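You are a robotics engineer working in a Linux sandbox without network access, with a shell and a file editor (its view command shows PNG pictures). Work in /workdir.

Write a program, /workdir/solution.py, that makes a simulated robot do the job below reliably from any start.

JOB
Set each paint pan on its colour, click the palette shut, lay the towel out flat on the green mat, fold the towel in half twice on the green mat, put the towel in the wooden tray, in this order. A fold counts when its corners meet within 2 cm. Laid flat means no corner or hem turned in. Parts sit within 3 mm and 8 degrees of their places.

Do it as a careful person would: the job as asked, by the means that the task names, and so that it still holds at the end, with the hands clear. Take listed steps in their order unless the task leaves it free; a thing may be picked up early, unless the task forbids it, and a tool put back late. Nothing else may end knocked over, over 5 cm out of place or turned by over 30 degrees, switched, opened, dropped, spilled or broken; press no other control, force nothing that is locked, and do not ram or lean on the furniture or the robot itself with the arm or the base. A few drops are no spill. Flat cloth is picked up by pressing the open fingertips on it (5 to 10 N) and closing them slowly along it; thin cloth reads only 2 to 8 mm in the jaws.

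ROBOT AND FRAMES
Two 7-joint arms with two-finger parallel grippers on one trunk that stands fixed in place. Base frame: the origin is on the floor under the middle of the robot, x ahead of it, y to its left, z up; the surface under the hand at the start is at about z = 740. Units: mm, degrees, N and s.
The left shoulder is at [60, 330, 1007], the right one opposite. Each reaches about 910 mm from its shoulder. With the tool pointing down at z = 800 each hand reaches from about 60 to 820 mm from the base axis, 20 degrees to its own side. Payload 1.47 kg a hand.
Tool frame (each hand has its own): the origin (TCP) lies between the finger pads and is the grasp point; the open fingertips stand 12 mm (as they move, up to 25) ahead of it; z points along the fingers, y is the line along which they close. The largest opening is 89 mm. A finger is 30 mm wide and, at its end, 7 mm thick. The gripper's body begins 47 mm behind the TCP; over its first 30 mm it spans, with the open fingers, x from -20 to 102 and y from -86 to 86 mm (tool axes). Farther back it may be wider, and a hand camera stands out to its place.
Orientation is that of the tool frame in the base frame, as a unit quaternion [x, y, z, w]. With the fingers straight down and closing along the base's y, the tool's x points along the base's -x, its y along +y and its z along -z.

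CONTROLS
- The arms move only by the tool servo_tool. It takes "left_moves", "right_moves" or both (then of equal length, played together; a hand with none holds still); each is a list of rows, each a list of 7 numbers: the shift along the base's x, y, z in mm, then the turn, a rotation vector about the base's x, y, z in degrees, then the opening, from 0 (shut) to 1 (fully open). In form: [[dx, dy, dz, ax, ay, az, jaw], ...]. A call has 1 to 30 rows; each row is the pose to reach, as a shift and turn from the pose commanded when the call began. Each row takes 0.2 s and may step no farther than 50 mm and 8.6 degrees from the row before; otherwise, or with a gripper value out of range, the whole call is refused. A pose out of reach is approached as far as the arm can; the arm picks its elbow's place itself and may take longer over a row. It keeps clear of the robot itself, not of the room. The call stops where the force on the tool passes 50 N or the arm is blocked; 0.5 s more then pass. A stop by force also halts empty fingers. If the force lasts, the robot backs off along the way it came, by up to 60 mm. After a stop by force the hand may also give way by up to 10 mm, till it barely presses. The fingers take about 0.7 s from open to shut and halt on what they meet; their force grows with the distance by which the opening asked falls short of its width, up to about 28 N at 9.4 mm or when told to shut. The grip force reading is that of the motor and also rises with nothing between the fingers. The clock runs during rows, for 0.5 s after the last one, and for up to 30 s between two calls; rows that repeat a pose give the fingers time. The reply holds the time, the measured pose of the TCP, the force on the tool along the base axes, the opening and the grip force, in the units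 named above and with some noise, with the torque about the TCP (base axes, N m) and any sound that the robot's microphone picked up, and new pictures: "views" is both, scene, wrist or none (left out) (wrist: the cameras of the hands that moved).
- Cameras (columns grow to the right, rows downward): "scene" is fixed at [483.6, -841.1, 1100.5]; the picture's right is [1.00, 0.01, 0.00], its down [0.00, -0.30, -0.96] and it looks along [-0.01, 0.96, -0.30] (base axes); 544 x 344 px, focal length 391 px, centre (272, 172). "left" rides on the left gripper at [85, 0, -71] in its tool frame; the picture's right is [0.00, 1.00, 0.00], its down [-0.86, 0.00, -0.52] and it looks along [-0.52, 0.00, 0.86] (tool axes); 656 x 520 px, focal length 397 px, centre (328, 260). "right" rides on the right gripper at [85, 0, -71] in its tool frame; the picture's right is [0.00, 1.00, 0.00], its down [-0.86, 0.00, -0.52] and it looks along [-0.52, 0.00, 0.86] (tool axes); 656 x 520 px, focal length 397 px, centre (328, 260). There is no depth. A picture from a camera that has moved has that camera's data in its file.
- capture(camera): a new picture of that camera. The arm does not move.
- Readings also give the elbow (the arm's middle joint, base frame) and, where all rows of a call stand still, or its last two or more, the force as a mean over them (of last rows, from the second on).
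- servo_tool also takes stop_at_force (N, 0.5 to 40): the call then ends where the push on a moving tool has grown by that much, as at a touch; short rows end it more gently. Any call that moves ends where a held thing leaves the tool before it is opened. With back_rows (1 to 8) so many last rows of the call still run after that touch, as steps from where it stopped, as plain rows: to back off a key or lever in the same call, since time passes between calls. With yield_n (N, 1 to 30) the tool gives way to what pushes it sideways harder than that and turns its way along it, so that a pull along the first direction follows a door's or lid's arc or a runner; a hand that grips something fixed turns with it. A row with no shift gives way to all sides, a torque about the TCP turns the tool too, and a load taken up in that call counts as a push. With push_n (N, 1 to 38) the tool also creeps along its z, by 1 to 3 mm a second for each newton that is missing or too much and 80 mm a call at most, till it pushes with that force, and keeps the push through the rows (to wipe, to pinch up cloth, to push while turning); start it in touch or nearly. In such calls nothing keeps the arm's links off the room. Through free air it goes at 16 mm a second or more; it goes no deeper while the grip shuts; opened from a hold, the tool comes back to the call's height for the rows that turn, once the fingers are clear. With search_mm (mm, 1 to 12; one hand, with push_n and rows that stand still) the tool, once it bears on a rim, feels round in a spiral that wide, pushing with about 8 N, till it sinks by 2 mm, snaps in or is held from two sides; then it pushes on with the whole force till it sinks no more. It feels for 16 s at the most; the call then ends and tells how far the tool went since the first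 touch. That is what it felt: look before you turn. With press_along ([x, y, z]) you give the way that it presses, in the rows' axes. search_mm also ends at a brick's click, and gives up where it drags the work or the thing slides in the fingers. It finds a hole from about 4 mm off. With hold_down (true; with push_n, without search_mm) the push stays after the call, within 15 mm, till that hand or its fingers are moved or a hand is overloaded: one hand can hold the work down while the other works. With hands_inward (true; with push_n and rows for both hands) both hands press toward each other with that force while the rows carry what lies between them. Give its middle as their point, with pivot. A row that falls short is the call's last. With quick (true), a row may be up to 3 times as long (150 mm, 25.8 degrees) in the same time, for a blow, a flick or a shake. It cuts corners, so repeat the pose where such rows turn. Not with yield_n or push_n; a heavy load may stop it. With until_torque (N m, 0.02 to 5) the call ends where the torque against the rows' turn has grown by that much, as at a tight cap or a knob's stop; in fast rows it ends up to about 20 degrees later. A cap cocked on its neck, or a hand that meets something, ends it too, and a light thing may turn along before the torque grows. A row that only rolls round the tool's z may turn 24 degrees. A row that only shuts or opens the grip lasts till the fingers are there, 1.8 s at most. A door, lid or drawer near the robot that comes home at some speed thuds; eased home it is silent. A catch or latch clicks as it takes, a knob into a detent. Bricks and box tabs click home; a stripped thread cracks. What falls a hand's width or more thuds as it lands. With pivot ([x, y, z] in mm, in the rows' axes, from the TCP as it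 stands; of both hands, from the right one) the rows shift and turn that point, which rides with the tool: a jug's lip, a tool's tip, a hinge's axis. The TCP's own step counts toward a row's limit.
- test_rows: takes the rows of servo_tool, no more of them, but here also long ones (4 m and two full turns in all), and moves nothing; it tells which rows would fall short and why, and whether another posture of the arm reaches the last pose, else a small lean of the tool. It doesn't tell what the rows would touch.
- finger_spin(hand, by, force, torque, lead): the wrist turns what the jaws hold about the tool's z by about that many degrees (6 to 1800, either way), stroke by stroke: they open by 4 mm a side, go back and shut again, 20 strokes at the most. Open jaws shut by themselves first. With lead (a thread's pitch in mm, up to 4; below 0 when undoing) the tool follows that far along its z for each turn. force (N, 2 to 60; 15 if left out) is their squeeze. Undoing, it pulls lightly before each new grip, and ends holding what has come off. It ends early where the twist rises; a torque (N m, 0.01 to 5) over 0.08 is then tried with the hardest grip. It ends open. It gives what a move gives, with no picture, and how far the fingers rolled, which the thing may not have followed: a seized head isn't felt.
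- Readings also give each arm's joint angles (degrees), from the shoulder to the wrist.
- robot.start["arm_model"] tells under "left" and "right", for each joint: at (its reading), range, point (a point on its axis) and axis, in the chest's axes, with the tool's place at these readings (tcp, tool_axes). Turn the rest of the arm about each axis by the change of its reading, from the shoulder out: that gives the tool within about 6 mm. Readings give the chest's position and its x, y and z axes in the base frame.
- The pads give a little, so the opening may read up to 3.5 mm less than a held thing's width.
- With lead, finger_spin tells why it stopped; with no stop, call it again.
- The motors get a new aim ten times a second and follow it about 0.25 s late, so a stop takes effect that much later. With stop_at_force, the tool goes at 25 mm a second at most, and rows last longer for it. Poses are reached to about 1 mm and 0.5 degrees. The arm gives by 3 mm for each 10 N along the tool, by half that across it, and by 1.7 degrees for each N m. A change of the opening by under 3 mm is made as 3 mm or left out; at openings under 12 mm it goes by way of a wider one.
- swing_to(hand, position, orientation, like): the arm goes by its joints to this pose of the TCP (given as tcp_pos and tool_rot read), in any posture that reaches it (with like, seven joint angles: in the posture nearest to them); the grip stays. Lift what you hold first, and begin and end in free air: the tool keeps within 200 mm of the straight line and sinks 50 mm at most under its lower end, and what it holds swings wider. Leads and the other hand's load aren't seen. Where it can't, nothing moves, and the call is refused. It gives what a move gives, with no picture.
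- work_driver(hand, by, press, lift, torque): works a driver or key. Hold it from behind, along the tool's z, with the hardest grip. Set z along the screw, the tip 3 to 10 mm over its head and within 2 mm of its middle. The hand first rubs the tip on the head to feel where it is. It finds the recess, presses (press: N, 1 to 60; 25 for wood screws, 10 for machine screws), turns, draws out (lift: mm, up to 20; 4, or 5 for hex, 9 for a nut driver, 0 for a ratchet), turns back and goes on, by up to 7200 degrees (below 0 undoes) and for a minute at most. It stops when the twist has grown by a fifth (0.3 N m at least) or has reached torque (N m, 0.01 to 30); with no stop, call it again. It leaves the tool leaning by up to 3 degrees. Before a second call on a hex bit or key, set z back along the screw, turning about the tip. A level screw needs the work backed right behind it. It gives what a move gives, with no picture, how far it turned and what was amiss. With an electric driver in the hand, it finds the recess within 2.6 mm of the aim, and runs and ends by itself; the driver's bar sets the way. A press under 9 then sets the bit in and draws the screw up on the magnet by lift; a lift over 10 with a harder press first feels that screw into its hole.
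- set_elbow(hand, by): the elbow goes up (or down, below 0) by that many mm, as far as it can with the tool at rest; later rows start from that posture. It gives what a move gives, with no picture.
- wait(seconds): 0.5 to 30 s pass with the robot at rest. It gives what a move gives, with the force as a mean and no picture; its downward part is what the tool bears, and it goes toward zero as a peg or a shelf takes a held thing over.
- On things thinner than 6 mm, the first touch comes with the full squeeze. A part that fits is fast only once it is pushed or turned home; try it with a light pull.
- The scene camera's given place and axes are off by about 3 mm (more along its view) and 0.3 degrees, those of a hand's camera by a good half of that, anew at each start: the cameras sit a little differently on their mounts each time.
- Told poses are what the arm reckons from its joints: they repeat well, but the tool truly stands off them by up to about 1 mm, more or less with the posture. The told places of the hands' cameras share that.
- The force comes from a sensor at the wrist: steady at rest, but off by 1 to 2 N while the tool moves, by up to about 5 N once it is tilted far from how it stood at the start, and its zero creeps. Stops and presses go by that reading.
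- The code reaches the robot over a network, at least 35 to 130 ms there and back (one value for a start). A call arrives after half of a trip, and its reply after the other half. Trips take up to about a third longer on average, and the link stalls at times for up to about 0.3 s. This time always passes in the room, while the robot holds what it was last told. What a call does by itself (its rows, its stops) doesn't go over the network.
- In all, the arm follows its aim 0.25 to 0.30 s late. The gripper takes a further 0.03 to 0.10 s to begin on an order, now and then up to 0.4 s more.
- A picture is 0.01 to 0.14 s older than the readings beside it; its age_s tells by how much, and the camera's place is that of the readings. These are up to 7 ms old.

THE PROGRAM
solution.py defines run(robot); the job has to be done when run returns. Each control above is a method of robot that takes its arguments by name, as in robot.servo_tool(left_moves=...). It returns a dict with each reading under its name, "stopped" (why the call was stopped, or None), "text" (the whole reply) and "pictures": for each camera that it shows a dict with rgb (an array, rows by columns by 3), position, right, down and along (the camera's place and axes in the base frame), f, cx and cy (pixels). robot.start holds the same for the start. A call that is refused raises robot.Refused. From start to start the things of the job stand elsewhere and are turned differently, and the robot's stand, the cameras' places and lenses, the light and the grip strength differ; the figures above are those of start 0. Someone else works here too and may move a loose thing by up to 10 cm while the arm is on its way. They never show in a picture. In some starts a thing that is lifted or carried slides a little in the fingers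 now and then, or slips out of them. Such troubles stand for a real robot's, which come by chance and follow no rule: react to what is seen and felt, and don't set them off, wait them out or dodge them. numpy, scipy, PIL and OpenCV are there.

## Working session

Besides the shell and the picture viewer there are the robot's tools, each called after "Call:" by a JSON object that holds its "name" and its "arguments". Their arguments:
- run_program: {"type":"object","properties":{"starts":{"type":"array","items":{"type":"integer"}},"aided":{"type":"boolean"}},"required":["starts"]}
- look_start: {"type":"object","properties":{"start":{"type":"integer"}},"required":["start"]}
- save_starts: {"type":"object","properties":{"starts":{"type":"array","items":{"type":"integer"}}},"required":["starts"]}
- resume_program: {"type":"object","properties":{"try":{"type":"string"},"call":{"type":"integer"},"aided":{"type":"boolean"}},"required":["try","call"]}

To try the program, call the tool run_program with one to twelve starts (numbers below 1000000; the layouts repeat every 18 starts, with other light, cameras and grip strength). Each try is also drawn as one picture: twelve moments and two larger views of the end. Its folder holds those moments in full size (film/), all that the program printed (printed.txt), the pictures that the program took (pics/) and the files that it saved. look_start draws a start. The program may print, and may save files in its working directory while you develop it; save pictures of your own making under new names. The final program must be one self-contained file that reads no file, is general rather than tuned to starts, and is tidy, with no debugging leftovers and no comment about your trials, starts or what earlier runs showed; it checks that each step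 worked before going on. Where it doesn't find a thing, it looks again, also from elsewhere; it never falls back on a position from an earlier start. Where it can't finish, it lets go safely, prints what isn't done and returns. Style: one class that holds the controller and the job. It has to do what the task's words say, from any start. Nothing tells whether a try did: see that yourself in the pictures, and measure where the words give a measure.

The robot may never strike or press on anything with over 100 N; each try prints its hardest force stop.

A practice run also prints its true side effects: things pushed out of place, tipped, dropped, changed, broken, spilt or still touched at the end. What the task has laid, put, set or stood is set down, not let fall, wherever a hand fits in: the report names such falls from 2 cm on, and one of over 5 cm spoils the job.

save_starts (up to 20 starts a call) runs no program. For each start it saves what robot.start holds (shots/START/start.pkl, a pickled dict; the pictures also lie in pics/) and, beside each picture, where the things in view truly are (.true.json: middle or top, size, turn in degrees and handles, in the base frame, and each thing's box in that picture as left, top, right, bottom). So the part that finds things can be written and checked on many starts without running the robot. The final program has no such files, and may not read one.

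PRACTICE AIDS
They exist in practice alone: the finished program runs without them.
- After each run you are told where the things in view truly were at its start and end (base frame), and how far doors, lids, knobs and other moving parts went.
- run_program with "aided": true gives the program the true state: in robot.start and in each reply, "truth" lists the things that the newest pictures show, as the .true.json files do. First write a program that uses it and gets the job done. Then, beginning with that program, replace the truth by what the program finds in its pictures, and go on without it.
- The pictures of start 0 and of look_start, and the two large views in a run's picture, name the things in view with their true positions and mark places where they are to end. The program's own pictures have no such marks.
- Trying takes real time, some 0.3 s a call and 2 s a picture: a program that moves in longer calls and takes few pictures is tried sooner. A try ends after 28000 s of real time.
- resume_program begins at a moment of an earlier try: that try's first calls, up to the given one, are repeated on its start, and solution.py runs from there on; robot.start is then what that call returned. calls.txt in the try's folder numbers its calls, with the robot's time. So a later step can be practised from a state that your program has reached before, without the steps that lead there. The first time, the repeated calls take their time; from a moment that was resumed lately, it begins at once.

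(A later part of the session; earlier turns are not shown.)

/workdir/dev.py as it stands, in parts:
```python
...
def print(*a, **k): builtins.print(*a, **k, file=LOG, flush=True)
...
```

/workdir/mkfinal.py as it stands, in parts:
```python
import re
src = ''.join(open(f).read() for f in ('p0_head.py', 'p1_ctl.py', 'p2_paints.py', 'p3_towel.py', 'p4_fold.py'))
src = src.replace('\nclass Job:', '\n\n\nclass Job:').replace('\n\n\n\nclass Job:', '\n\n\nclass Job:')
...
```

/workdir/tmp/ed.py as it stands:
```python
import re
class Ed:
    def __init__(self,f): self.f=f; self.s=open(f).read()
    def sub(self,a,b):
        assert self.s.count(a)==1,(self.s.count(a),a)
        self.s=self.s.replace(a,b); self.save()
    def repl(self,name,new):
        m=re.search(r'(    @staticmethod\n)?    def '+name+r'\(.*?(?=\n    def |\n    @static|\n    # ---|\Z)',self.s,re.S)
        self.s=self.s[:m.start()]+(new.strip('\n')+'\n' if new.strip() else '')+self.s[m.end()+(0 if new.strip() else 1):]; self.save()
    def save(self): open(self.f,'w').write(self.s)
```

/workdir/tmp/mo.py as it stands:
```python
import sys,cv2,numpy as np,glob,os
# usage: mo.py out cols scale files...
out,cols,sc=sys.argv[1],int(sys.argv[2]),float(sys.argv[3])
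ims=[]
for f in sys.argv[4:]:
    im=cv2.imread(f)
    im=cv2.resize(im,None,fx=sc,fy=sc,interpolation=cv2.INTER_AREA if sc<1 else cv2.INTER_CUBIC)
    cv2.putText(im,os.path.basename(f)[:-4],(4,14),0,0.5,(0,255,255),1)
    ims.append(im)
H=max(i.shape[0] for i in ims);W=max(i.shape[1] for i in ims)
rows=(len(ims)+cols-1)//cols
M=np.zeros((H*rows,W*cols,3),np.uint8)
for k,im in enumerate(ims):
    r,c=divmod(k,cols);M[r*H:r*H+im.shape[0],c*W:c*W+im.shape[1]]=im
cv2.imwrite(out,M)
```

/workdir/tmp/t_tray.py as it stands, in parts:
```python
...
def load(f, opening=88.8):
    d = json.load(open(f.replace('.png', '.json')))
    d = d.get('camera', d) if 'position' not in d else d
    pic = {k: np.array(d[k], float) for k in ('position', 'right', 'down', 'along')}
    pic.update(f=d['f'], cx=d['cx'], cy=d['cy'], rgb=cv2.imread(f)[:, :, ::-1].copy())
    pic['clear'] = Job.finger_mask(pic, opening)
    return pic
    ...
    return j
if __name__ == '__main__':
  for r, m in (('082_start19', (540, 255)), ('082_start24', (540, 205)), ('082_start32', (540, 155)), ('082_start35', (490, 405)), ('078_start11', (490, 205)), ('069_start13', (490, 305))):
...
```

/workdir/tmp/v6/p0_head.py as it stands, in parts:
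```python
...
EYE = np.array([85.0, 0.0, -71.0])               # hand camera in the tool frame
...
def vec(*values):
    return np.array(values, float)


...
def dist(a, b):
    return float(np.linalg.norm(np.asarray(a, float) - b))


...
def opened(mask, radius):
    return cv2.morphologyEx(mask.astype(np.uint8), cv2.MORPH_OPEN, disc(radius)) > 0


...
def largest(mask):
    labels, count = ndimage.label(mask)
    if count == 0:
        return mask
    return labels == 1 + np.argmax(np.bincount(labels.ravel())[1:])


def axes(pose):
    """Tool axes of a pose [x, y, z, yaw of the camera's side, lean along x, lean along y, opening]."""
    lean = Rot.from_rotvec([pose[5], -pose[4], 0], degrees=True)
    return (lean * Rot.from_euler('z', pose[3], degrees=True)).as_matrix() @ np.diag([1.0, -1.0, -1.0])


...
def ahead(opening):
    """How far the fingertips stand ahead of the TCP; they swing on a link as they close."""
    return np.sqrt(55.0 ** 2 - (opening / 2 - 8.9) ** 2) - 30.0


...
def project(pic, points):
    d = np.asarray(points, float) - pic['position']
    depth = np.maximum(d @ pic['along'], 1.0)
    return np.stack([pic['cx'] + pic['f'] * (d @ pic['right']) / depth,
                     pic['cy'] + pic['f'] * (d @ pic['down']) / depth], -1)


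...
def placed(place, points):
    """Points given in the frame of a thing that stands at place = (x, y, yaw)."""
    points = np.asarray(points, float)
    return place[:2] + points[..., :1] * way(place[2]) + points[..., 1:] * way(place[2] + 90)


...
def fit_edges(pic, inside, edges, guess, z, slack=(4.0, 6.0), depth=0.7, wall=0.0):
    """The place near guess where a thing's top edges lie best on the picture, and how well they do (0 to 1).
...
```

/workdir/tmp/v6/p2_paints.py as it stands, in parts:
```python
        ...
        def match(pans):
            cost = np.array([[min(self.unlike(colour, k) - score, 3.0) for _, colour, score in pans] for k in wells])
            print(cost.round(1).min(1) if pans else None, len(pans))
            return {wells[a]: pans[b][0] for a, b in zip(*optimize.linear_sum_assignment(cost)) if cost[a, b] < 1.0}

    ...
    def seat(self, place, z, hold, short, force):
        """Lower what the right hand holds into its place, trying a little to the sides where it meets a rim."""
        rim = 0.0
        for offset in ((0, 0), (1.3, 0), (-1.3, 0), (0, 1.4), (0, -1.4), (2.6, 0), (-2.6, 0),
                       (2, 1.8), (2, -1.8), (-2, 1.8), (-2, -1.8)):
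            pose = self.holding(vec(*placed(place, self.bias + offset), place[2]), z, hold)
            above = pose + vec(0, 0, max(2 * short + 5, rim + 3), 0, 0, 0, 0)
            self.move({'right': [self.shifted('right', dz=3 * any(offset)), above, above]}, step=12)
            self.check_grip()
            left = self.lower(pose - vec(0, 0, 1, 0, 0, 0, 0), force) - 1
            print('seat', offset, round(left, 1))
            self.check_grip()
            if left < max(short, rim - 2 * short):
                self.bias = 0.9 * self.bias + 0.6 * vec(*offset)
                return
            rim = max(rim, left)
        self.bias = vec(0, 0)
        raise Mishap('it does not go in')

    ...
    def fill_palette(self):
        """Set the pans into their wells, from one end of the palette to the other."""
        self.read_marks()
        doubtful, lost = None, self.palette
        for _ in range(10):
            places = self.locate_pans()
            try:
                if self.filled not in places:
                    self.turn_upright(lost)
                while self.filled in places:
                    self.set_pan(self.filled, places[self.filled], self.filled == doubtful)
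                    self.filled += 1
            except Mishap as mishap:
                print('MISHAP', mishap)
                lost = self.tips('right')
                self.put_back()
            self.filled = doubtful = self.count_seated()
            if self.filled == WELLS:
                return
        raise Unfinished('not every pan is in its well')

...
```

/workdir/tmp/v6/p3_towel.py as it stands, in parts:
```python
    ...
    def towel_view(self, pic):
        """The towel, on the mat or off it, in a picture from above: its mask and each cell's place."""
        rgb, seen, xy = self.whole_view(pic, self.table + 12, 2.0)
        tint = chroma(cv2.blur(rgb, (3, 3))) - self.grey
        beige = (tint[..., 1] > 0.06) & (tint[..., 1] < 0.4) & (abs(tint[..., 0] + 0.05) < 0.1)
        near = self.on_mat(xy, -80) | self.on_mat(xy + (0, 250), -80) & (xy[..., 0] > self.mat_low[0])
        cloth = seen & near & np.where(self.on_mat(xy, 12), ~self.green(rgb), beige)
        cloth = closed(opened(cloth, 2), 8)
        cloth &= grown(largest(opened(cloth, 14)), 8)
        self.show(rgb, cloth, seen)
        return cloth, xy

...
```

View /workdir/tmp/m.png

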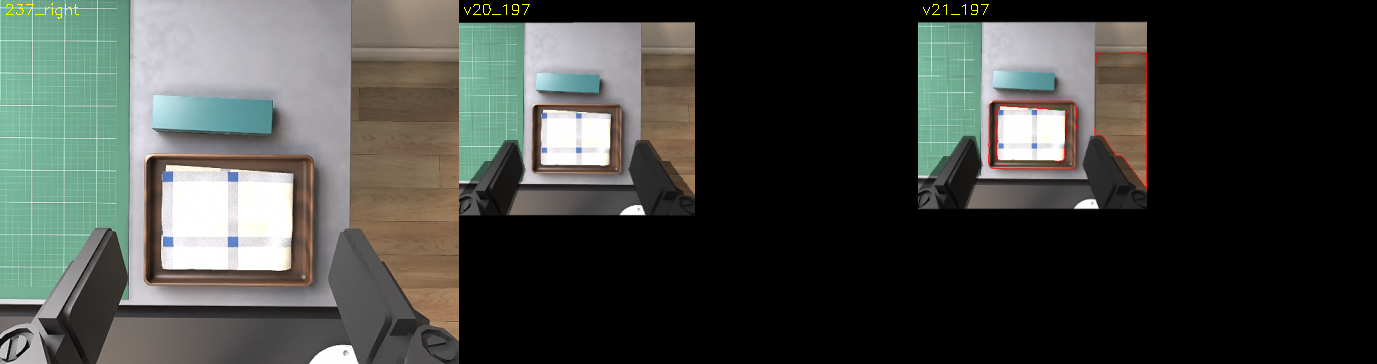

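```bash
cd /workdir && cat > tmp/t_bright.py <<'E'
import sys, glob, json, numpy as np, cv2
sys.path.insert(0,'/workdir/tmp'); sys.path.insert(0,'/workdir')
from t_tray import *
seen=set()
for d in sorted(glob.glob('runs/0*_start*'), reverse=True):
    k=d.split('start')[1]
    fs=sorted(glob.glob(d+'/pics/*_right.png'))
    best=None
    for f in fs:
        try: pic=load(f)
        except Exception as e: continue
        if pic['along'][2]>-0.98 or pic['position'][2]<1100 or pic['position'][1]>100: continue
        m=pic['rgb'].min(2)
        a=largest(opened(m>232,4)).sum()
        if best is None or a>best[0]: best=(a,f,np.median(m), np.percentile(m,90))
    if best and k not in seen:
        seen.add(k); print(k,best)
E
python3 tmp/t_bright.py
```

```text
53 (np.int64(0), 'runs/085_start53/pics/007_right.png', np.float64(88.0), np.float64(145.0))
25 (np.int64(0), 'runs/085_start25/pics/007_right.png', np.float64(88.0), np.float64(143.0))
23 (np.int64(557), 'runs/085_start23/pics/221_right.png', np.float64(81.0), np.float64(150.0))
22 (np.int64(8316), 'runs/085_start22/pics/237_right.png', np.float64(110.0), np.float64(207.0))
21 (np.int64(48), 'runs/085_start21/pics/315_right.png', np.float64(69.0), np.float64(131.0))
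20 (np.int64(0), 'runs/085_start20/pics/007_right.png', np.float64(77.0), np.float64(130.0))
11 (np.int64(0), 'runs/084_start11/pics/158_right.png', np.float64(69.0), np.float64(118.0))
35 (np.int64(5983), 'runs/082_start35/pics/256_right.png', np.float64(82.0), np.float64(145.0))
32 (np.int64(0), 'runs/082_start32/pics/007_right.png', np.float64(68.0), np.float64(116.0))
24 (np.int64(0), 'runs/082_start24/pics/007_right.png', np.float64(87.0), np.float64(141.0))
19 (np.int64(273), 'runs/082_start19/pics/113_right.png', np.float64(98.0), np.float64(167.0))
8 (np.int64(10729), 'runs/069_start8/pics/138_right.png', np.float64(100.0), np.float64(180.0))
13 (np.int64(0), 'runs/069_start13/pics/007_right.png', np.float64(60.0), np.float64(103.0))
10 (np.int64(12742), 'runs/069_start10/pics/040_right.png', np.float64(98.0), np.float64(213.0))
9 (np.int64(0), 'runs/064_start9/pics/007_right.png', np.float64(74.0), np.float64(125.0))
7 (np.int64(214), 'runs/064_start7/pics/007_right.png', np.float64(97.0), np.float64(161.0))
6 (np.int64(0), 'runs/064_start6/pics/007_right.png', np.float64(77.0), np.float64(129.0))
4 (np.int64(0), 'runs/064_start4/pics/007_right.png', np.float64(77.0), np.float64(127.0))
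2 (np.int64(0), 'runs/064_start2/pics/007_right.png', np.float64(79.0), np.float64(135.0))
5 (np.int64(0), 'runs/063_start5/pics/007_right.png', np.float64(79.0), np.float64(132.0))
17 (np.int64(0), 'runs/063_start17/pics/007_right.png', np.float64(94.0), np.float64(154.0))
0 (np.int64(0), 'runs/063_start0/pics/007_right.png', np.float64(74.0), np.float64(129.0))
14 (np.int64(0), 'runs/062_start14/pics/007_right.png', np.float64(73.0), np.float64(123.0))
1 (np.int64(0), 'runs/061_start1/pics/007_right.png', np.float64(72.0), np.float64(119.0))
16 (np.int64(0), 'runs/054_start16/pics/007_right.png', np.float64(76.0), np.float64(128.0))
12 (np.int64(825), 'runs/051_start12/pics/123_right.png', np.float64(103.0), np.float64(170.0))
3 (np.int64(920), 'runs/049_start3/pics/156_right.png', np.float64(112.0), np.float64(175.0))
```

```bash
cd /workdir && python3 tmp/mo.py tmp/m.png 3 0.6 runs/069_start10/pics/040_right.png runs/069_start8/pics/138_right.png runs/082_start35/pics/256_right.png runs/049_start3/pics/156_right.png runs/085_start22/pics/007_right.png runs/069_start10/pics/007_right.png
```

```text
(no output)
```

View /workdir/tmp/m.png

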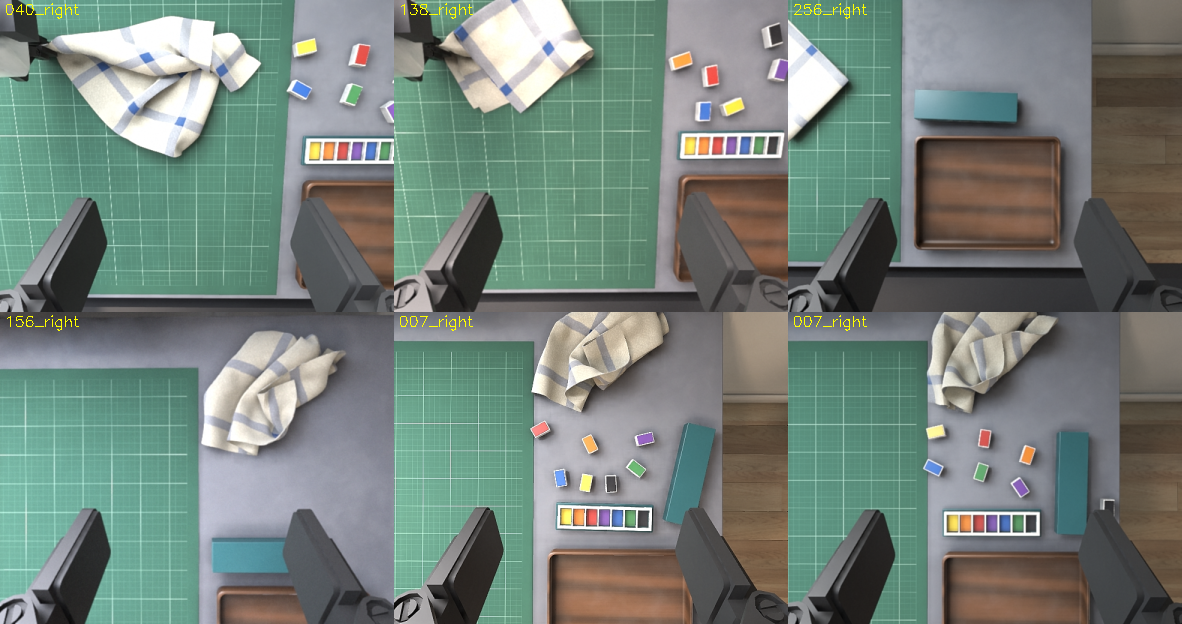

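```bash
cd /workdir && python3 - <<'E'
import sys; sys.path.insert(0,'tmp')
from ed import Ed
e=Ed('p3_towel.py')
e.sub("""        beige = (tint[..., 1] > 0.06) & (tint[..., 1] < 0.4) & (abs(tint[..., 0] + 0.05) < 0.1)
""","""        beige = (tint[..., 1] > 0.06) & (tint[..., 1] < 0.4) & (abs(tint[..., 0] + 0.05) < 0.1) | (rgb.min(2) > 225)
""")
E
for r in runs/082_* runs/085_*; do echo $r; grep -A2 "NOTE.*CREASE" $r/log.txt | cut -c1-170; grep -B4 "NOTE.*CREASE" $r/log.txt | grep "^tray"; done; grep -n "191" runs/085_start22/calls.txt | cut -c1-600
```

```text
runs/082_start19
NOTE 184 CREASE 4.8 27.1 [16, 3, 5, 18, 7, 16]
[185 servo t=376.8 +4.1 real 38] r 369.3 -207.9 820.5 180.1 0.1 40.1 4.4 F[0.0,0.5,0.9] g27 q[-61,37,57,130,-163,-34,-22] stops so far: 1, the hardest at 50 N
[186 servo t=378.6 +1.8 real 24] r 369.8 -294 777 179.9 0.2 35.2 4.4 F[-0.5,-0.1,0.3] g28 q[-53,34,33,127,-157,-38,-41] stops so far: 1, the hardest at 50 N
tray [ 369.59759521 -202.18240356   90.        ]
runs/082_start24
NOTE 211 CREASE 4.5 27.6 [5, 2, 7, 7, 6, 6]
[212 servo t=444.4 +4.0 real 31] r 366.2 -254.4 821 179.9 0 40.1 4.5 F[11.8,-8.4,-16.5] g28 q[-4,24,-18,135,-123,-56,-69]
[213 servo t=446.2 +1.8 real 14] r 367.5 -341.3 776.3 179.9 0.2 34.9 4.5 F[-0.2,0.4,0.6] g28 q[-11,33,-22,128,-128,-56,-76]
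tray [ 367.72940063 -249.7605896    90.        ]
runs/082_start32
NOTE 190 CREASE 3.8 27.5 [6, 4, 8, 10, 7, 10]
[191 servo t=379.2 +5.1 real 52] r 366.6 -304.4 821 179.8 -0 39.9 3.8 F[0.7,-0.1,0.4] g28 q[-1,29,-30,131,-125,-63,-75]
[192 servo t=381.0 +1.8 real 19] r 367.4 -391.4 776.7 179.9 -0.1 35.2 3.8 F[0.3,0.3,0.2] g28 q[-10,39,-32,122,-127,-64,-81]
tray [ 366.83013916 -298.77960205   90.        ]
runs/082_start35
NOTE 218 CREASE 4.8 27.4 [2, 1, 12, 15, 13, 14]
[219 servo t=425.6 +5.0 real 72] r 315.1 -58.3 821 180.1 -0.2 40.1 4.5 F[-1.4,1.3,0.5] g27 q[72,31,-60,149,-85,-64,-67]
[220 servo t=427.4 +1.8 real 26] r 315.5 -144.5 776.6 180.1 -0.2 35 4.5 F[-2.2,1.9,0.7] g28 q[59,40,-60,153,-87,-69,-81]
tray [315.72561646 -52.48249817  90.        ]
runs/085_start20
runs/085_start21
NOTE 261 CREASE 4.4 27.6 [8, 3, 5, 9, 7, 7]
[262 servo t=574.0 +4.5 real 63] r 316.4 -255.8 820.9 180 0.1 40.2 4.4 F[-0.6,-0.1,-0.5] g27 q[56,-76,-93,165,-52,53,-156]
[263 servo t=575.8 +1.8 real 33] r 317.1 -346.2 777 180.2 -0.1 35.2 4.4 F[-0.3,-0.1,-0.8] g28 q[50,-74,-99,157,-55,59,-168]
tray [ 316.706604   -250.28240967   90.        ]
runs/085_start22
NOTE 190 CREASE 5.6 22.3 [8, 4, 10, 19, 13, 17]
[191 servo t=393.1 +4.3 real 114] r 277.2 -14.9 805.8 153.1 17.3 34.8 5.1 F[-0.6,0.1,0.1] g22 q[86,10,-44,170,-29,-40,-77] stops so far: 1, the hardest at 50 N stopped in
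[192 servo t=396.2 +3.1 real 84] r 316.4 -244.7 776.5 179.9 -0.1 34.9 5.1 F[-0.3,-0.6,-0.1] g22 q[34,38,-57,150,-102,-66,-92] stops so far: 1, the hardest at 50 N
tray [ 316.19378662 -150.71020508   90.        ]
runs/085_start23
NOTE 175 CREASE 4.8 27.2 [13, 2, 4, 16, 4, 16]
[176 servo t=370.7 +4.7 real 109] r 316.7 -156 808.1 179.9 0 39.5 4.5 F[-0.7,0.9,-1.3] g28 q[49,29,-56,153,-96,-64,-81]
[177 servo t=372.5 +1.8 real 39] r 317.2 -245.5 769.7 180.2 0 35 4.5 F[-1.9,2.4,16.1] g28 q[34,40,-56,150,-100,-68,-94]
tray [ 318.97998047 -149.01998901   90.        ]
runs/085_start25
runs/085_start53
NOTE 301 CREASE 4.4 27.6 [15, 5, 9, 20, 9, 19]
[302 servo t=566.5 +4.2 real 67] r 318.1 -55.4 821 180 0 40.1 4.1 F[1.3,0.0,-0.4] g27 q[83,45,-70,148,-79,-78,-63]
[303 servo t=568.3 +1.8 real 34] r 319 -144.5 776.7 179.9 0.3 35.2 4.1 F[0.6,-0.1,0.0] g28 q[62,44,-62,152,-85,-73,-81]
tray [318.89651489 -49.86300659  90.        ]
191:191 393.1 s servo_tool
```

```bash
cd /workdir && grep -v '^\[[0-9]* ' runs/085_start53/log.txt | grep -A1 "^held\|^seat\|MISHAP\|^near\|^sunk" | grep -v "^--\|TOWEL" | sed 's/array//g; s/np.float64//g; s/, /,/g; s/  */ /g' | cut -c1-170 | awk '/^seat/{printf "%s%s ", $2, $3; s=1; next} {if(s) print ""; s=0; print}' | head -70
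```

```text
sunk {'left': 0.0,'right': (5.0)}
marks [[64.0,62.0,63.0],[92.0,143.0,94.0],[78.0,111.0,178.0],[138.0,98.0,170.0],[212.0,89.0,82.0],[241.0,151.0,84.0],[245.0,216.0,98.0]] [250. 243. 238.]
near 0 [ 594.2 -208.5 113.9] 0.72 [43. 42. 43.]
held [467. -78.4 89.9] 0.65 palette [466.9 -10.3 90. ] 0.74 [ 0.5 -0.4 -0.1 0. 0. ] [ 1. -1.4 -0.2 0. 0. ]
(0,0)5.4 (1.3,0)4.7 (-1.3,0)5.3 (0,1.4)4.5 (0,-1.4)5.4 (2.6,0)5.3 (-2.6,0)5.2 (2,1.8)4.3 (2,-1.8)5.1 (-2,1.8)5.4 (-2,-1.8)5.4 
MISHAP it does not go in
near 0 [ 595.8 -207.4 113.2] 0.72 [41. 39. 40.]
held [465.7 -78.3 89.1] 0.65 palette [466.5 -10.4 90.2] 0.74 [-0.8 0. 0.1 0. 0. ] [-0.2 -1.6 -0.6 0. 0. ]
(0,0)5.2 (1.3,0)-0.2 
near 1 [635.1 -32.2 31.2] 0.61 [ 84. 140. 87.]
held [468.5 -57.4 91.1] 0.53 palette [467. -10.6 89.6] 0.77 [-5.5 0.2 -0.4 0. 0. ] [-6.1 -2. 0.2 0. 0. ]
(0,0)-0.5 
near 2 [555.8 90.6 69.6] 0.65 [ 75. 124. 209.]
held [465.7 -34.5 89.8] 0.55 palette [466.9 -10.6 90.3] 0.76 [-5.5 -0.3 -0.1 0. 0. ] [-5.7 0.3 0. 0. 0. ]
(0,0)5.2 (1.3,0)5.1 (-1.3,0)5.2 (0,1.4)4.2 (0,-1.4)5.3 (2.6,0)5.2 (-2.6,0)5.2 (2,1.8)5.1 (2,-1.8)5.2 (-2,1.8)5.2 (-2,-1.8)5.2 
MISHAP it does not go in
near 2 [557.8 89.6 68.5] 0.61 [ 75. 124. 208.]
held [467.5 -33.1 88.9] 0.57 palette [467.9 -11.5 90.1] 0.73 [-6.3 -0. -0. 0. 0. ] [-5.8 -0.3 -1. 0. 0. ]
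(0,0)5.0 (1.3,0)5.0 (-1.3,0)5.3 (0,1.4)-0.6 
near 3 [583.3 -70.7 100.3] 0.63 [128. 83. 165.]
held [468.4 -10.9 89.5] 0.58 palette [468.6 -11.2 90.3] 0.76 [-6. 0.3 0.5 0. 0. ] [-5.1 -0.6 -0.1 0. 0. ]
(0,0)4.5 (1.3,0)4.1 (-1.3,0)5.8 (0,1.4)5.1 (0,-1.4)5.4 (2.6,0)5.5 (-2.6,0)5.6 (2,1.8)5.3 (2,-1.8)5.5 (-2,1.8)5.9 (-2,-1.8)5.7 
MISHAP it does not go in
near 3 [586.3 -69.7 100.9] 0.65 [123. 80. 159.]
held [467.1 -9.7 90.7] 0.56 palette [469.6 -11.1 90.1] 0.73 [-6.3 -0.4 -0.5 0. 0. ] [-5. -0.4 -0.4 0. 0. ]
(0,0)5.5 (1.3,0)5.9 (-1.3,0)5.8 (0,1.4)-0.3 
near 4 [532.7 22.4 46.8] 0.63 [212. 75. 67.]
held [468.4 11.9 89.3] 0.54 palette [469.5 -11.7 90.3] 0.74 [-5.8 -0.2 0. 0. 0. ] [-5.7 0.2 -0.8 0. 0. ]
(0,0)5.3 (1.3,0)5.6 (-1.3,0)5.8 (0,1.4)-0.2 
near 5 [612.3 28.1 83.7] 0.65 [236. 138. 55.]
held [469.2 33.2 90.3] 0.56 palette [469.8 -12.4 90.2] 0.73 [-6.2 0.2 -0.3 0. 0. ] [-6.9 -0. -0.5 0. 0. ]
(0,0)4.3 (1.3,0)-0.7 
near 6 [621.5 84.4 93.9] 0.63 [255. 238. 88.]
held [470.3 58. 89.9] 0.54 palette [469.6 -12.3 90.5] 0.67 [-5.5 0.3 -0.3 0. 0. ] [-3.1 -0.7 -0.8 0. 0. ]
(0,0)6.7 (1.3,0)0.8 
held [537.5 -12.2 90.3] 0.75 palette [469.9 -13. 90.3] 0.68 [-15. 0.8 0. 0. 0. ] [-14.8 -2.1 0. 0. 0. ]
held [405.7 -13.7 89.7] 0.67 palette [469.2 -12.6 90.3] 0.66 [-15. 0.8 0. 0. 0. ] [-14.8 -2.6 -0.5 0. 0. ]
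(0,0)-0.9 
lid top 2.024867572708672
```

```bash
cd /workdir && cat > tmp/t_seat.py <<'E'
import re,glob,numpy as np
for d in sorted(glob.glob('runs/0[6-9]*_start*')):
    try: L=open(d+'/log.txt').read().split('\n')
    except: continue
    bias=np.zeros(2); out=[]; tr=[]; hold=None; sunk=None
    def flush(fail):
        global bias,tr
        if not tr: return
        if fail:
            b=min(tr,key=lambda t:t[1]); out.append('X(%.1f,%.1f)'%tuple(bias+b[0])); bias=np.zeros(2)
        else:
            out.append('(%.1f,%.1f)%d'%(*(bias+tr[-1][0]),len(tr))); bias=0.9*bias+0.6*tr[-1][0]
        out[-1]+='[%s]'%hold
        tr=[]
    for l in L:
        if l.startswith('sunk'): sunk=re.findall(r'\(([-\d.]+)\)',l)
        m=re.match(r'seat \(([-\d.]+), ([-\d.]+)\) ([-\d.]+)',l)
        if m: tr.append((np.array([float(m[1]),float(m[2])]),float(m[3])))
        elif l.startswith('MISHAP it does'): flush(True)
        elif l.startswith(('near','held','lid')):
            flush(False)
            if l.startswith('held'): hold=re.findall(r'\[([^\]]*)\]',l)[-1].split()[1]
            if l.startswith('lid'): break
    if out: print(d[5:],sunk,' '.join(out))
E
python3 tmp/t_seat.py; ls runs/085_start53/pics | head -12
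```

```text
082_start19 ['4.0'] (0.0,0.0)1[-3.2] (0.0,0.0)1[-2.3] (2.0,1.8)8[-1.5] (1.2,1.1)1[-2.9] (1.1,1.0)1[-2.3] (2.3,0.9)2[-1.8] (1.7,0.8)1[-1.4]
082_start24 ['2.0'] (0.0,0.0)1[-0.2] (1.3,0.0)2[-0.1] (-0.5,0.0)3[-0.2] (-0.1,0.0)1[1.5] (-0.1,0.0)1[-0.2] (1.2,0.0)2[-0.3] (0.7,1.4)4[-0.4]
082_start32 ['-2.0'] (0.0,0.0)1[0.7] (0.0,0.0)1[0.9] (0.0,0.0)1[0.8] (0.0,0.0)1[1.] (0.0,0.0)1[1.] (2.0,1.8)8[3.6] (1.2,2.5)4[3.4]
082_start35 ['1.0'] (0.0,1.4)4[0.7] (0.0,0.8)1[0.6] (-1.3,0.8)3[0.6] X(-0.8,-0.7)[0.7] (0.0,0.0)1[0.5] (0.0,0.0)1[0.8] (0.0,0.0)1[0.6] (2.0,1.8)8[2.3]
085_start20 ['1.0'] (2.6,0.0)6[-0.1] X(-0.4,1.8)[1.3] (0.0,0.0)1[-0.9] (0.0,0.0)1[-0.6] (2.0,1.8)8[0.9] (-0.1,1.1)3[-1.] (1.6,1.0)2[1.5] (1.1,0.9)1[1.]
085_start21 ['2.0'] (1.3,0.0)2[-1.3] (0.8,0.0)1[-1.5] (0.7,0.0)1[-1.4] (-0.7,0.0)3[-1.6] (-0.2,0.0)1[-1.4] (-0.2,1.4)4[0.6] (1.1,0.8)2[0.8]
085_start22 ['-2.0'] (1.3,0.0)2[2.1] (0.8,0.0)1[1.9] (0.7,0.0)1[1.8] (0.6,0.0)1[1.7] (-0.7,0.0)3[1.4] (1.0,0.0)2[2.1] (1.8,0.0)2[1.9]
085_start23 ['0.0'] (1.3,0.0)2[0.4] (0.8,0.0)1[0.7] (0.7,0.0)1[0.6] (1.9,0.0)2[0.9] (1.3,0.0)1[0.3] (2.5,0.0)2[-0.1] (1.9,0.0)1[0.8]
085_start25 ['-1.0'] (0.0,0.0)1[1.2] (0.0,0.0)1[1.] (0.0,0.0)1[1.4] (0.0,0.0)1[0.9] (0.0,0.0)1[1.3] (0.0,0.0)1[1.2] (0.0,0.0)1[1.4]
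085_start53 ['5.0'] X(2.0,1.8)[-1.4] (1.3,0.0)2[-1.6] (0.8,0.0)1[-2.] X(0.7,1.4)[0.3] (0.0,1.4)4[-0.3] X(1.3,0.8)[-0.6] (0.0,1.4)4[-0.4] (0.0,2.2)4[0.2] (1.3,1.6)2[-0.] (2.1,1.4)2[-0.7]
000_left.json
000_left.png
000_right.json
000_right.png
000_scene.json
000_scene.png
002_left.json
002_left.png
007_right.json
007_right.png
008_right.json
008_right.png
```

```bash
cd /workdir && cat > tmp/t_held.py <<'E'
import sys, glob, json, re, numpy as np, cv2
sys.path.insert(0,'/workdir/tmp'); sys.path.insert(0,'/workdir')
from t_tray import *
def held(d):
    L=open(d+'/log.txt').read().split('\n'); out=[]; sunk=0
    for l in L:
        if l.startswith('sunk'): sunk=float(re.findall(r'\(([-\d.]+)\)',l)[0])
        if l.startswith('[') : last=l
        if l.startswith('lid'): break
        if l.startswith('held'):
            n=int(last[1:].split()[0]); pose=np.array(last.split('] r ')[1].split()[:7],float)
            v=[np.array(s.split(),float) for s in re.findall(r'\[([^\]]*)\]',l)]
            pic=load(f'{d}/pics/{n:03d}_right.png',pose[6]); pic['position']+=sunk*pic['along']
            out.append((n,pic,pose,v))
    return out
if __name__=='__main__':
    ims=[]
    for d,ks in (('runs/085_start21',(3,5,6)),('runs/085_start53',(0,2,3))):
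        H=held(d)
        for k in ks:
            n,pic,pose,v=H[k]; z=pose[2]-ahead(30)-7.5
            c=project(pic,vec(*v[0][:2],z+10)).astype(int); S=4
            im=pic['rgb'][c[1]-55:c[1]+55,c[0]-70:c[0]+70,::-1]; im=cv2.resize(im,None,fx=S,fy=S,interpolation=cv2.INTER_CUBIC)
            edges = np.array([row for y in np.linspace(-11, 11, 12) for row in ((8.3, y, 1, 0, 0), (7.0, y, -1, 0, 13.6))]+ [(8.0, 15 * s, 0, s, h) for h in np.linspace(7, 13, 7) for s in (-1, 1)])
            p=project(pic,np.column_stack([placed(v[0],edges[:,:2]),z+edges[:,4]]))
            for q in (p-(c-(70,55)))*S: cv2.circle(im,(int(q[0]),int(q[1])),1,(0,0,255),-1)
            cv2.putText(im,f'{n} {v[3][:3]} {pose[6]}',(5,15),0,0.5,(0,255,255)); ims.append(im)
    cv2.imwrite('tmp/m.png',np.vstack([np.hstack(ims[:3]),np.hstack(ims[3:])]))
E
python3 tmp/t_held.py
```

```text
Traceback (most recent call last):
  File "/workdir/tmp/t_held.py", line 19, in <module>
    H=held(d)
  File "/workdir/tmp/t_held.py", line 13, in held
    pic=load(f'{d}/pics/{n:03d}_right.png',pose[6]); pic['position']+=sunk*pic['along']
  File "/workdir/tmp/t_tray.py", line 6, in load
    d = json.load(open(f.replace('.png', '.json')))
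                  ~~~~^^^^^^^^^^^^^^^^^^^^^^^^^^^^
FileNotFoundError: [Errno 2] No such file or directory: 'runs/085_start21/pics/025_right.json'
```

View /workdir/tmp/m.png

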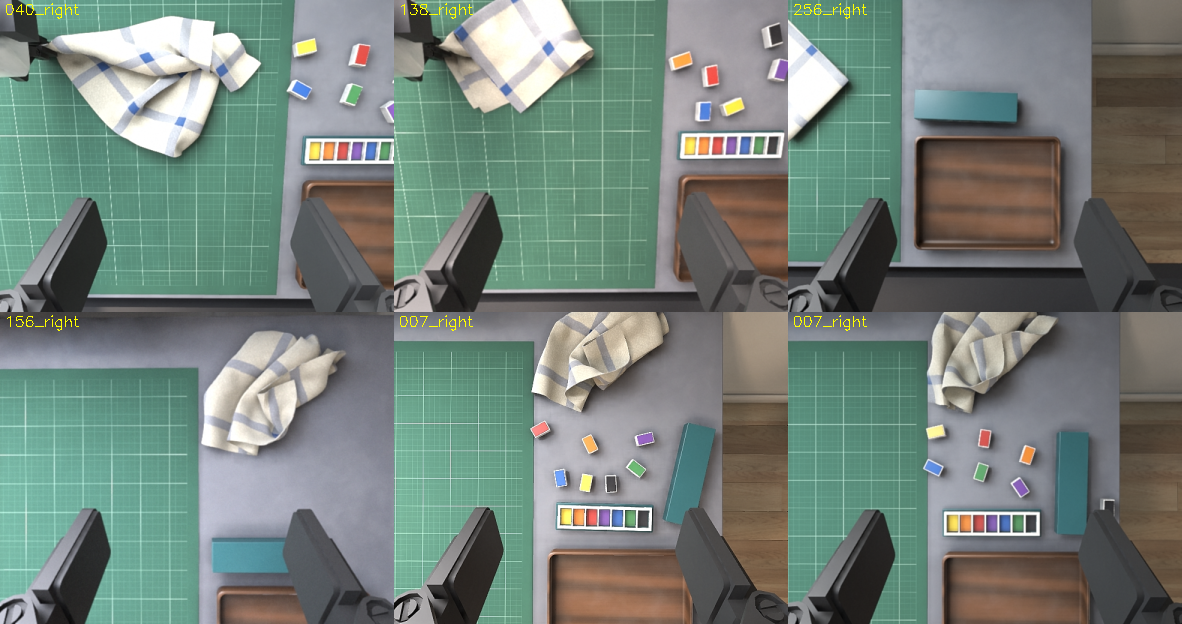

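```bash
cd /workdir && python3 - <<'E'
s=open('tmp/t_held.py').read()
s=s.replace("""            pic=load(f'{d}/pics/{n:03d}_right.png',pose[6]);""","""            eye=pose[:3]+axes(pose)@EYE
            f=min(cams,key=lambda f: dist(cams[f],eye)+0.05*abs(int(f.split('/')[-1][:3])-n))
            pic=load(f,pose[6]);""")
s=s.replace("out=[]; sunk=0","out=[]; sunk=0\n    cams={}\n    for f in glob.glob(d+'/pics/*_right.png'):\n        j=json.load(open(f.replace('.png','.json'))); cams[f]=np.array(j.get('camera',j)['position'] if 'position' not in j else j['position'])")
open('tmp/t_held.py','w').write(s)
E
python3 tmp/t_held.py
```

```text
(no output)
```

View /workdir/tmp/m.png

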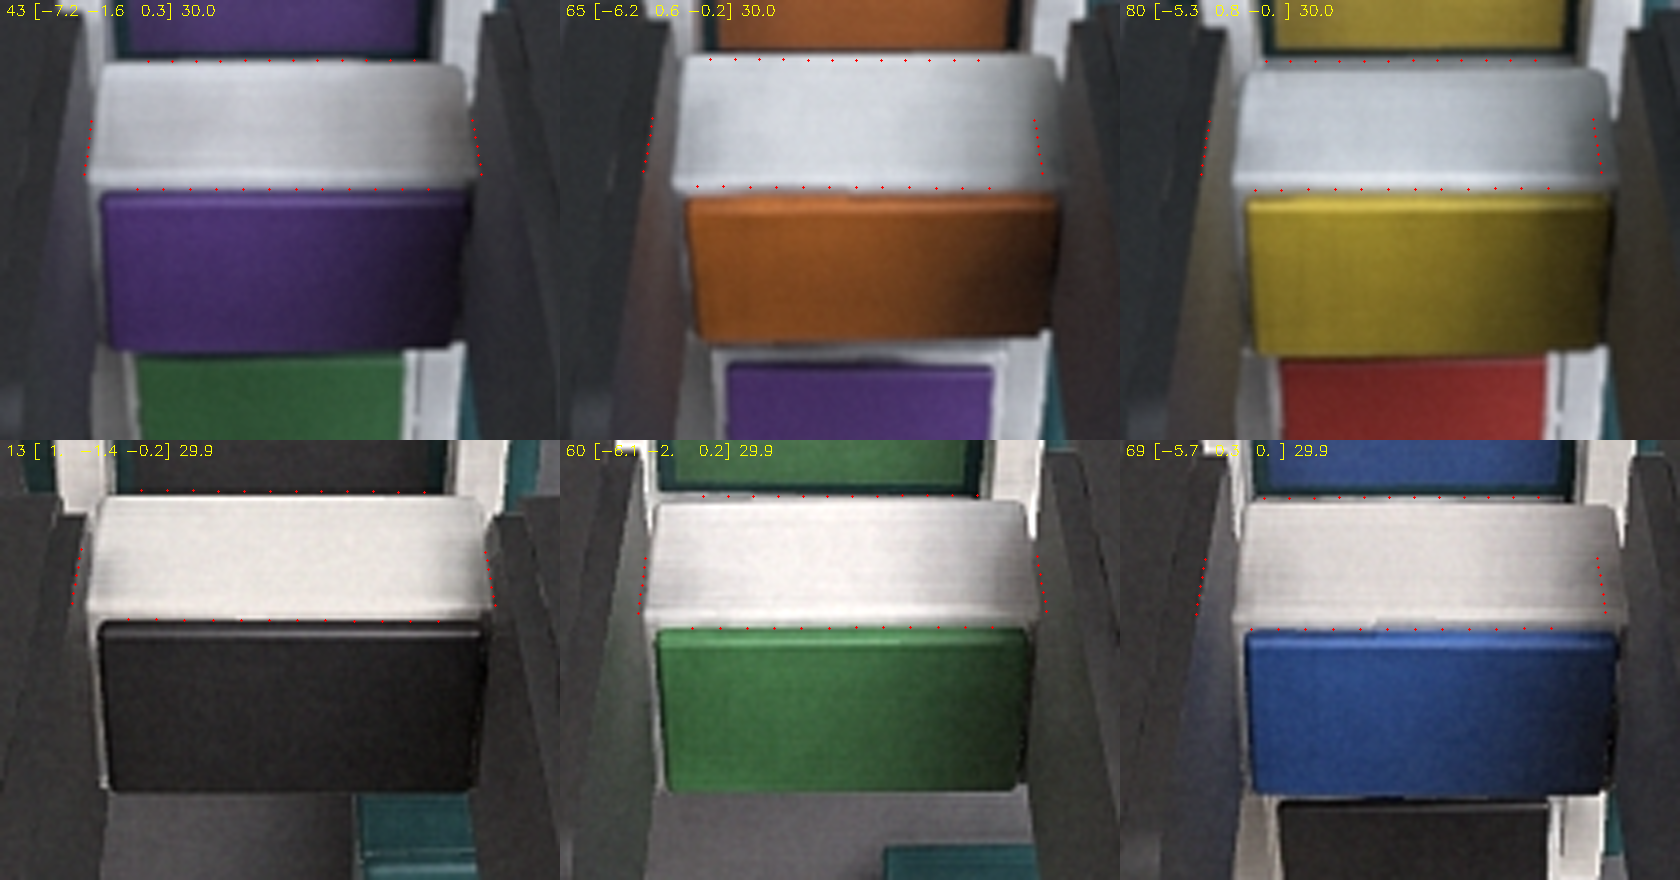

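```bash
cd /workdir && cat > tmp/t_held2.py <<'E'
import sys; sys.path.insert(0,'/workdir/tmp')
from t_held import *
import pickle,os
runs=sorted(glob.glob('runs/08[25]_start*'))
if not os.path.exists('tmp/held.pkl'): pickle.dump({d:held(d) for d in runs},open('tmp/held.pkl','wb'))
D=pickle.load(open('tmp/held.pkl','rb'))
def fit(pic,guess,z,half,off,gain,foot,n):
    edges = np.array([row for y in np.linspace(-11, 11, 12) for row in ((8.3, y, 1, 0, 0), (7.0, y, -1, 0, 13.6))[1-foot:]]
                         + [(8.0, half * s, 0, s, h) for h in np.linspace(6, 13, n) for s in (-1, 1)])
    white = np.log(pic['rgb'].min(2) + off) / gain
    return fit_edges(dict(pic, clear=True), white, edges[:, :4], guess, z + edges[:, 4], (7.0, 5.0), 0.5)
for par in eval(sys.argv[1]):
    print(par); sy=[];sx=[]
    for d,H in D.items():
        ys=[];xs=[];sc=[]
        for n,pic,pose,v in H:
            p,s=fit(pic,vec(*pose[:2],pose[3])+vec(*placed(vec(0,0,pose[3]),v[2][:2]),0),pose[2]-ahead(30)-7.5,*par)
            h=placed(vec(0,0,-pose[3]),p[:2]-pose[:2]); ys.append(h[1]); xs.append(h[0]-v[3][0]); sc.append(s)
        sy.append(np.std(ys))
        if len(sys.argv)>2: print(d[9:],' '.join('%.1f'%y for y in ys),'|',' '.join('%.1f'%y for y in xs),'|%.2f'%min(sc))
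    print(np.round(sy,2))
E
python3 tmp/t_held2.py "[(15,25.,.4,1,7),(14.4,25.,.4,1,9),(14.4,80.,.3,1,9),(14.4,150.,.25,1,9),(14.1,150.,.25,1,9),(14.4,150.,.4,1,9)]"; python3 tmp/t_held2.py "[(14.4,150.,.25,1,9)]" v
```

```text
(15, 25.0, 0.4, 1, 7)
[0.74 0.1  1.32 0.55 1.02 0.74 0.22 0.36 0.22 0.91]
(14.4, 25.0, 0.4, 1, 9)
[0.16 0.25 0.16 0.11 0.27 0.31 0.16 0.22 0.35 0.46]
(14.4, 80.0, 0.3, 1, 9)
[0.16 0.25 0.16 0.11 0.27 0.31 0.16 0.22 0.35 0.46]
(14.4, 150.0, 0.25, 1, 9)
[0.16 0.25 0.18 0.12 0.27 0.29 0.19 0.22 0.31 0.46]
(14.1, 150.0, 0.25, 1, 9)
[0.21 0.08 0.22 0.25 0.31 0.15 0.28 0.24 0.26 0.49]
(14.4, 150.0, 0.4, 1, 9)
[0.21 0.18 0.17 0.15 0.26 0.24 0.21 0.23 0.3  0.47]
(14.4, 150.0, 0.25, 1, 9)
start19 -3.5 -3.3 -3.6 -3.7 -3.3 -3.6 -3.3 | -0.1 -0.0 -0.0 -0.2 -0.1 0.1 0.0 |0.53
start24 0.7 0.2 0.1 0.0 0.1 -0.2 -0.1 | 0.1 0.1 0.1 0.1 0.0 0.1 0.3 |0.53
start32 0.8 1.2 1.1 1.0 1.4 1.2 1.3 | 0.4 -0.1 -0.0 0.0 0.0 -0.1 0.0 |0.50
start35 0.7 1.0 0.9 0.8 0.6 0.8 0.8 0.7 | 0.1 0.0 0.3 0.1 0.1 0.1 0.1 0.0 |0.56
start20 -0.9 -0.7 -0.9 -0.6 -1.5 -1.1 -0.9 -1.2 | -0.0 0.1 0.1 0.2 0.1 0.4 0.1 0.1 |0.43
start21 -1.3 -1.4 -1.3 -1.4 -0.9 -0.7 -0.8 | 0.2 0.0 0.3 -0.0 -0.0 0.2 -0.1 |0.46
start22 2.1 2.0 1.8 1.8 1.5 2.0 1.9 | 0.0 0.0 0.1 -0.2 0.2 -0.1 -0.0 |0.59
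start23 1.3 1.2 1.3 1.5 1.1 0.8 1.5 | -0.2 -0.1 0.2 0.0 -0.1 -0.1 -0.0 |0.51
start25 1.2 1.8 2.1 1.5 1.8 1.8 2.1 | 0.1 -0.0 -0.1 0.0 0.1 0.0 -0.2 |0.50
start53 -1.9 -2.3 -2.0 -2.1 -0.7 -2.0 -2.5 -2.1 -1.9 -2.0 | -0.1 -0.0 0.2 0.0 -1.0 0.0 0.2 -0.0 0.1 -0.6 |0.51
[0.16 0.25 0.18 0.12 0.27 0.29 0.19 0.22 0.31 0.46]
```

```bash
cd /workdir && python3 - <<'E'
import sys; sys.path.insert(0,'tmp')
from ed import Ed
e=Ed('p2_paints.py')
e.sub("""        edges = np.array([row for y in np.linspace(-11, 11, 12) for row in ((8.3, y, 1, 0, 0), (7.0, y, -1, 0, 13.6))]
                         + [(8.0, 15 * s, 0, s, h) for h in np.linspace(7, 13, 7) for s in (-1, 1)])
        white = np.log(pic['rgb'].min(2) + 25.0) / 0.4
""","""        edges = np.array([row for y in np.linspace(-11, 11, 12) for row in ((8.9, y, 1, 0, 0), (7.6, y, -1, 0, 13.6))]
                         + [(8.6, 14.4 * s, 0, s, h) for h in np.linspace(6, 13, 9) for s in (-1, 1)])
        white = np.log(pic['rgb'].min(2) + 80.0) / 0.3
""")
e.sub("""        for offset in ((0, 0), (1.3, 0), (-1.3, 0), (0, 1.4), (0, -1.4), (2.6, 0), (-2.6, 0),
                       (2, 1.8), (2, -1.8), (-2, 1.8), (-2, -1.8)):
""","""        for offset in 1.2 * np.array([(0, 0), (1, 0), (-1, 0), (0, 1), (0, -1), (1, 1), (1, -1), (-1, 1), (-1, -1),
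                                      (2, 0), (-2, 0), (0, 2), (0, -2)]):
""")
e.sub("0.6 * vec(*offset)","0.6 * offset")
e.sub("for _ in range(10):\n            places","for _ in range(14):\n            places")
E
cat > tmp/t_fold.py <<'E'
import re,glob,sys,numpy as np
u=np.array([1,1])/2**.5; n=np.array([-1,1])/2**.5
for d in sorted(sum((glob.glob(f'runs/{p}_start*') for p in sys.argv[1:]),[])):
    L=open(d+'/log.txt').read().split('\n'); T=None; print(d)
    for l in L:
        if 'TOWEL' in l: T=np.array(eval(re.search(r'\[\[.*?\]\]',l)[0]))
        if l.startswith('far corner'):
            v=re.findall(r'[-\d.]+',l); c=np.array(v[:2],float); far=np.argsort(-T[:,:2]@u+T[:,2])[:2]; top=[k for k in range(4) if k not in far]
            far=sorted(far,key=lambda k:T[k,2]); 
            print('  far corner est',c.round(),'run/side',np.round(np.array(v[2:],float)),'bottom u,n rel',[((T[k,:2]-c)@u).round().item() for k in far],[((T[k,:2]-c)@n).round().item() for k in far],'held',T[top].tolist())
        if l.startswith('NOTE') and ('FOLDED' in l or 'END' in l) and T is not None and 'END 2' not in l:
            o=[*far,*top]
            if 'FOLDED' in l: U,N=u,n; c0=c
            else: U,N=np.array([0,1]),np.array([-1,0]); c0=T[far,:2].mean(0)
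            print('  ',l.split()[2],o,'u',((T[o,:2]-c0)@U).round().astype(int),'n',((T[o,:2]-c0)@N).round().astype(int),'z',T[o,2],l[l.index('['):])
E
python3 tmp/t_fold.py 082 085
```

```text
runs/082_start19
  far corner est [539. 372.] run/side [264.  13.] bottom u,n rel [0.0, 4.0] [1.0, -1.0] held [[409, 242, 930], [377, 219, 933]]
   FOLDED [np.int64(2), np.int64(1), 0, 3] u [1 4 5 5] n [ 2  1 -4  1] z [743 744 745 760] [16, 3, 5, 18, 7, 16]
runs/082_start24
  far corner est [538. 354.] run/side [268.  18.] bottom u,n rel [1.0, -1.0] [-5.0, -4.0] held [[390, 217, 928], [402, 216, 930]]
   FOLDED [np.int64(1), np.int64(2), 0, 3] u [ 0 -1  1  4] n [-4 -3  0 -4] z [743 744 748 747] [5, 2, 7, 7, 6, 6]
runs/082_start32
  far corner est [540. 360.] run/side [274.  21.] bottom u,n rel [1.0, 4.0] [-2.0, -1.0] held [[393, 213, 925], [384, 206, 930]]
   FOLDED [np.int64(2), np.int64(1), 0, 3] u [ 1  4 -3 -3] n [-3 -1 -4  0] z [743 745 748 752] [6, 4, 8, 10, 7, 10]
runs/082_start35
  far corner est [539. 433.] run/side [269.  17.] bottom u,n rel [3.0, 2.0] [-1.0, 0.0] held [[394, 297, 932], [380, 261, 929]]
   FOLDED [np.int64(2), np.int64(1), 0, 3] u [3 3 2 3] n [-1  0  0  0] z [743 744 756 758] [2, 1, 12, 15, 13, 14]
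runs/085_start20
runs/085_start21
  far corner est [537. 352.] run/side [266.  18.] bottom u,n rel [3.0, 5.0] [-1.0, -1.0] held [[393, 213, 934], [380, 202, 934]]
   FOLDED [np.int64(2), np.int64(1), 0, 3] u [2 5 6 4] n [-1 -1 -6  1] z [743 745 747 752] [8, 3, 5, 9, 7, 7]
   END [np.int64(2), np.int64(1), 0, 3] u [ 0  0  0 -2] n [ 0  0 -3  0] z [746 748 750 755] [6, 2, 4, 9, 5, 7]
runs/085_start22
  far corner est [542. 436.] run/side [276.  20.] bottom u,n rel [-8.0, -6.0] [-4.0, -4.0] held [[383, 292, 926], [377, 294, 927]]
   FOLDED [np.int64(2), np.int64(1), 0, 3] u [-8 -5 -1 -3] n [-4 -2  6 14] z [743 745 746 748] [8, 4, 10, 19, 13, 17]
   END [np.int64(2), np.int64(1), 0, 3] u [ 0  0  0 -2] n [ 0  0  8 11] z [746 748 750 751] [3, 2, 8, 12, 9, 12]
runs/085_start23
  far corner est [541. 432.] run/side [274.  20.] bottom u,n rel [-1.0, 0.0] [-1.0, 0.0] held [[401, 300, 921], [382, 296, 921]]
   FOLDED [np.int64(2), np.int64(1), 0, 3] u [-1  0 -2 -7] n [ 1  0  4 13] z [743 745 745 752] [13, 2, 4, 16, 4, 16]
   END [np.int64(2), np.int64(1), 0, 3] u [ 0  0  0 -4] n [0 0 4 7] z [746 748 749 755] [7, 2, 4, 12, 5, 11]
runs/085_start25
runs/085_start53
  far corner est [538. 441.] run/side [273.  23.] bottom u,n rel [-1.0, 1.0] [-4.0, -3.0] held [[386, 296, 928], [375, 273, 929]]
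   FOLDED [np.int64(2), np.int64(1), 0, 3] u [-1  2 -4 -6] n [-4 -2  4  4] z [743 745 746 761] [15, 5, 9, 20, 9, 19]
   END [np.int64(2), np.int64(1), 0, 3] u [ 0  0 -4 -6] n [0 0 8 4] z [746 748 751 764] [13, 2, 9, 20, 10, 18]
```

```bash
cd /workdir && cat > tmp/t_crop.py <<'E'
import sys; sys.path.insert(0,'/workdir/tmp')
from t_tray import *
import re
def crop(f,p,r=60,S=3):
    pic=load(f); c=project(pic,p).astype(int)
    im=cv2.copyMakeBorder(pic['rgb'][:,:,::-1],200,200,200,200,0)[c[1]+200-r:c[1]+200+r,c[0]+200-r:c[0]+200+r]
    im=cv2.resize(im,None,fx=S,fy=S,interpolation=cv2.INTER_CUBIC); cv2.putText(im,f[5:].replace('/pics',''),(3,12),0,0.45,(0,255,255)); return im
if __name__=='__main__':
    ims=[]
    for d,p in (('085_start53',(538,441,745)),('082_start35',(539,433,745)),('082_start19',(539,372,745)),('085_start22',(542,436,745))):
        ims.append(crop(sorted(glob.glob(f'runs/{d}/pics/*_left.png'))[-1],vec(*p)-(0,25,0)))
    cv2.imwrite('tmp/m.png',np.hstack(ims))
E
python3 tmp/t_crop.py; ls runs/085_start53/film
```

```text
00_0s.png
01_28s.png
02_49s.png
03_86s.png
04_111s.png
05_141s.png
06_175s.png
07_218s.png
08_273s.png
09_381s.png
10_475s.png
11_586s.png
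```

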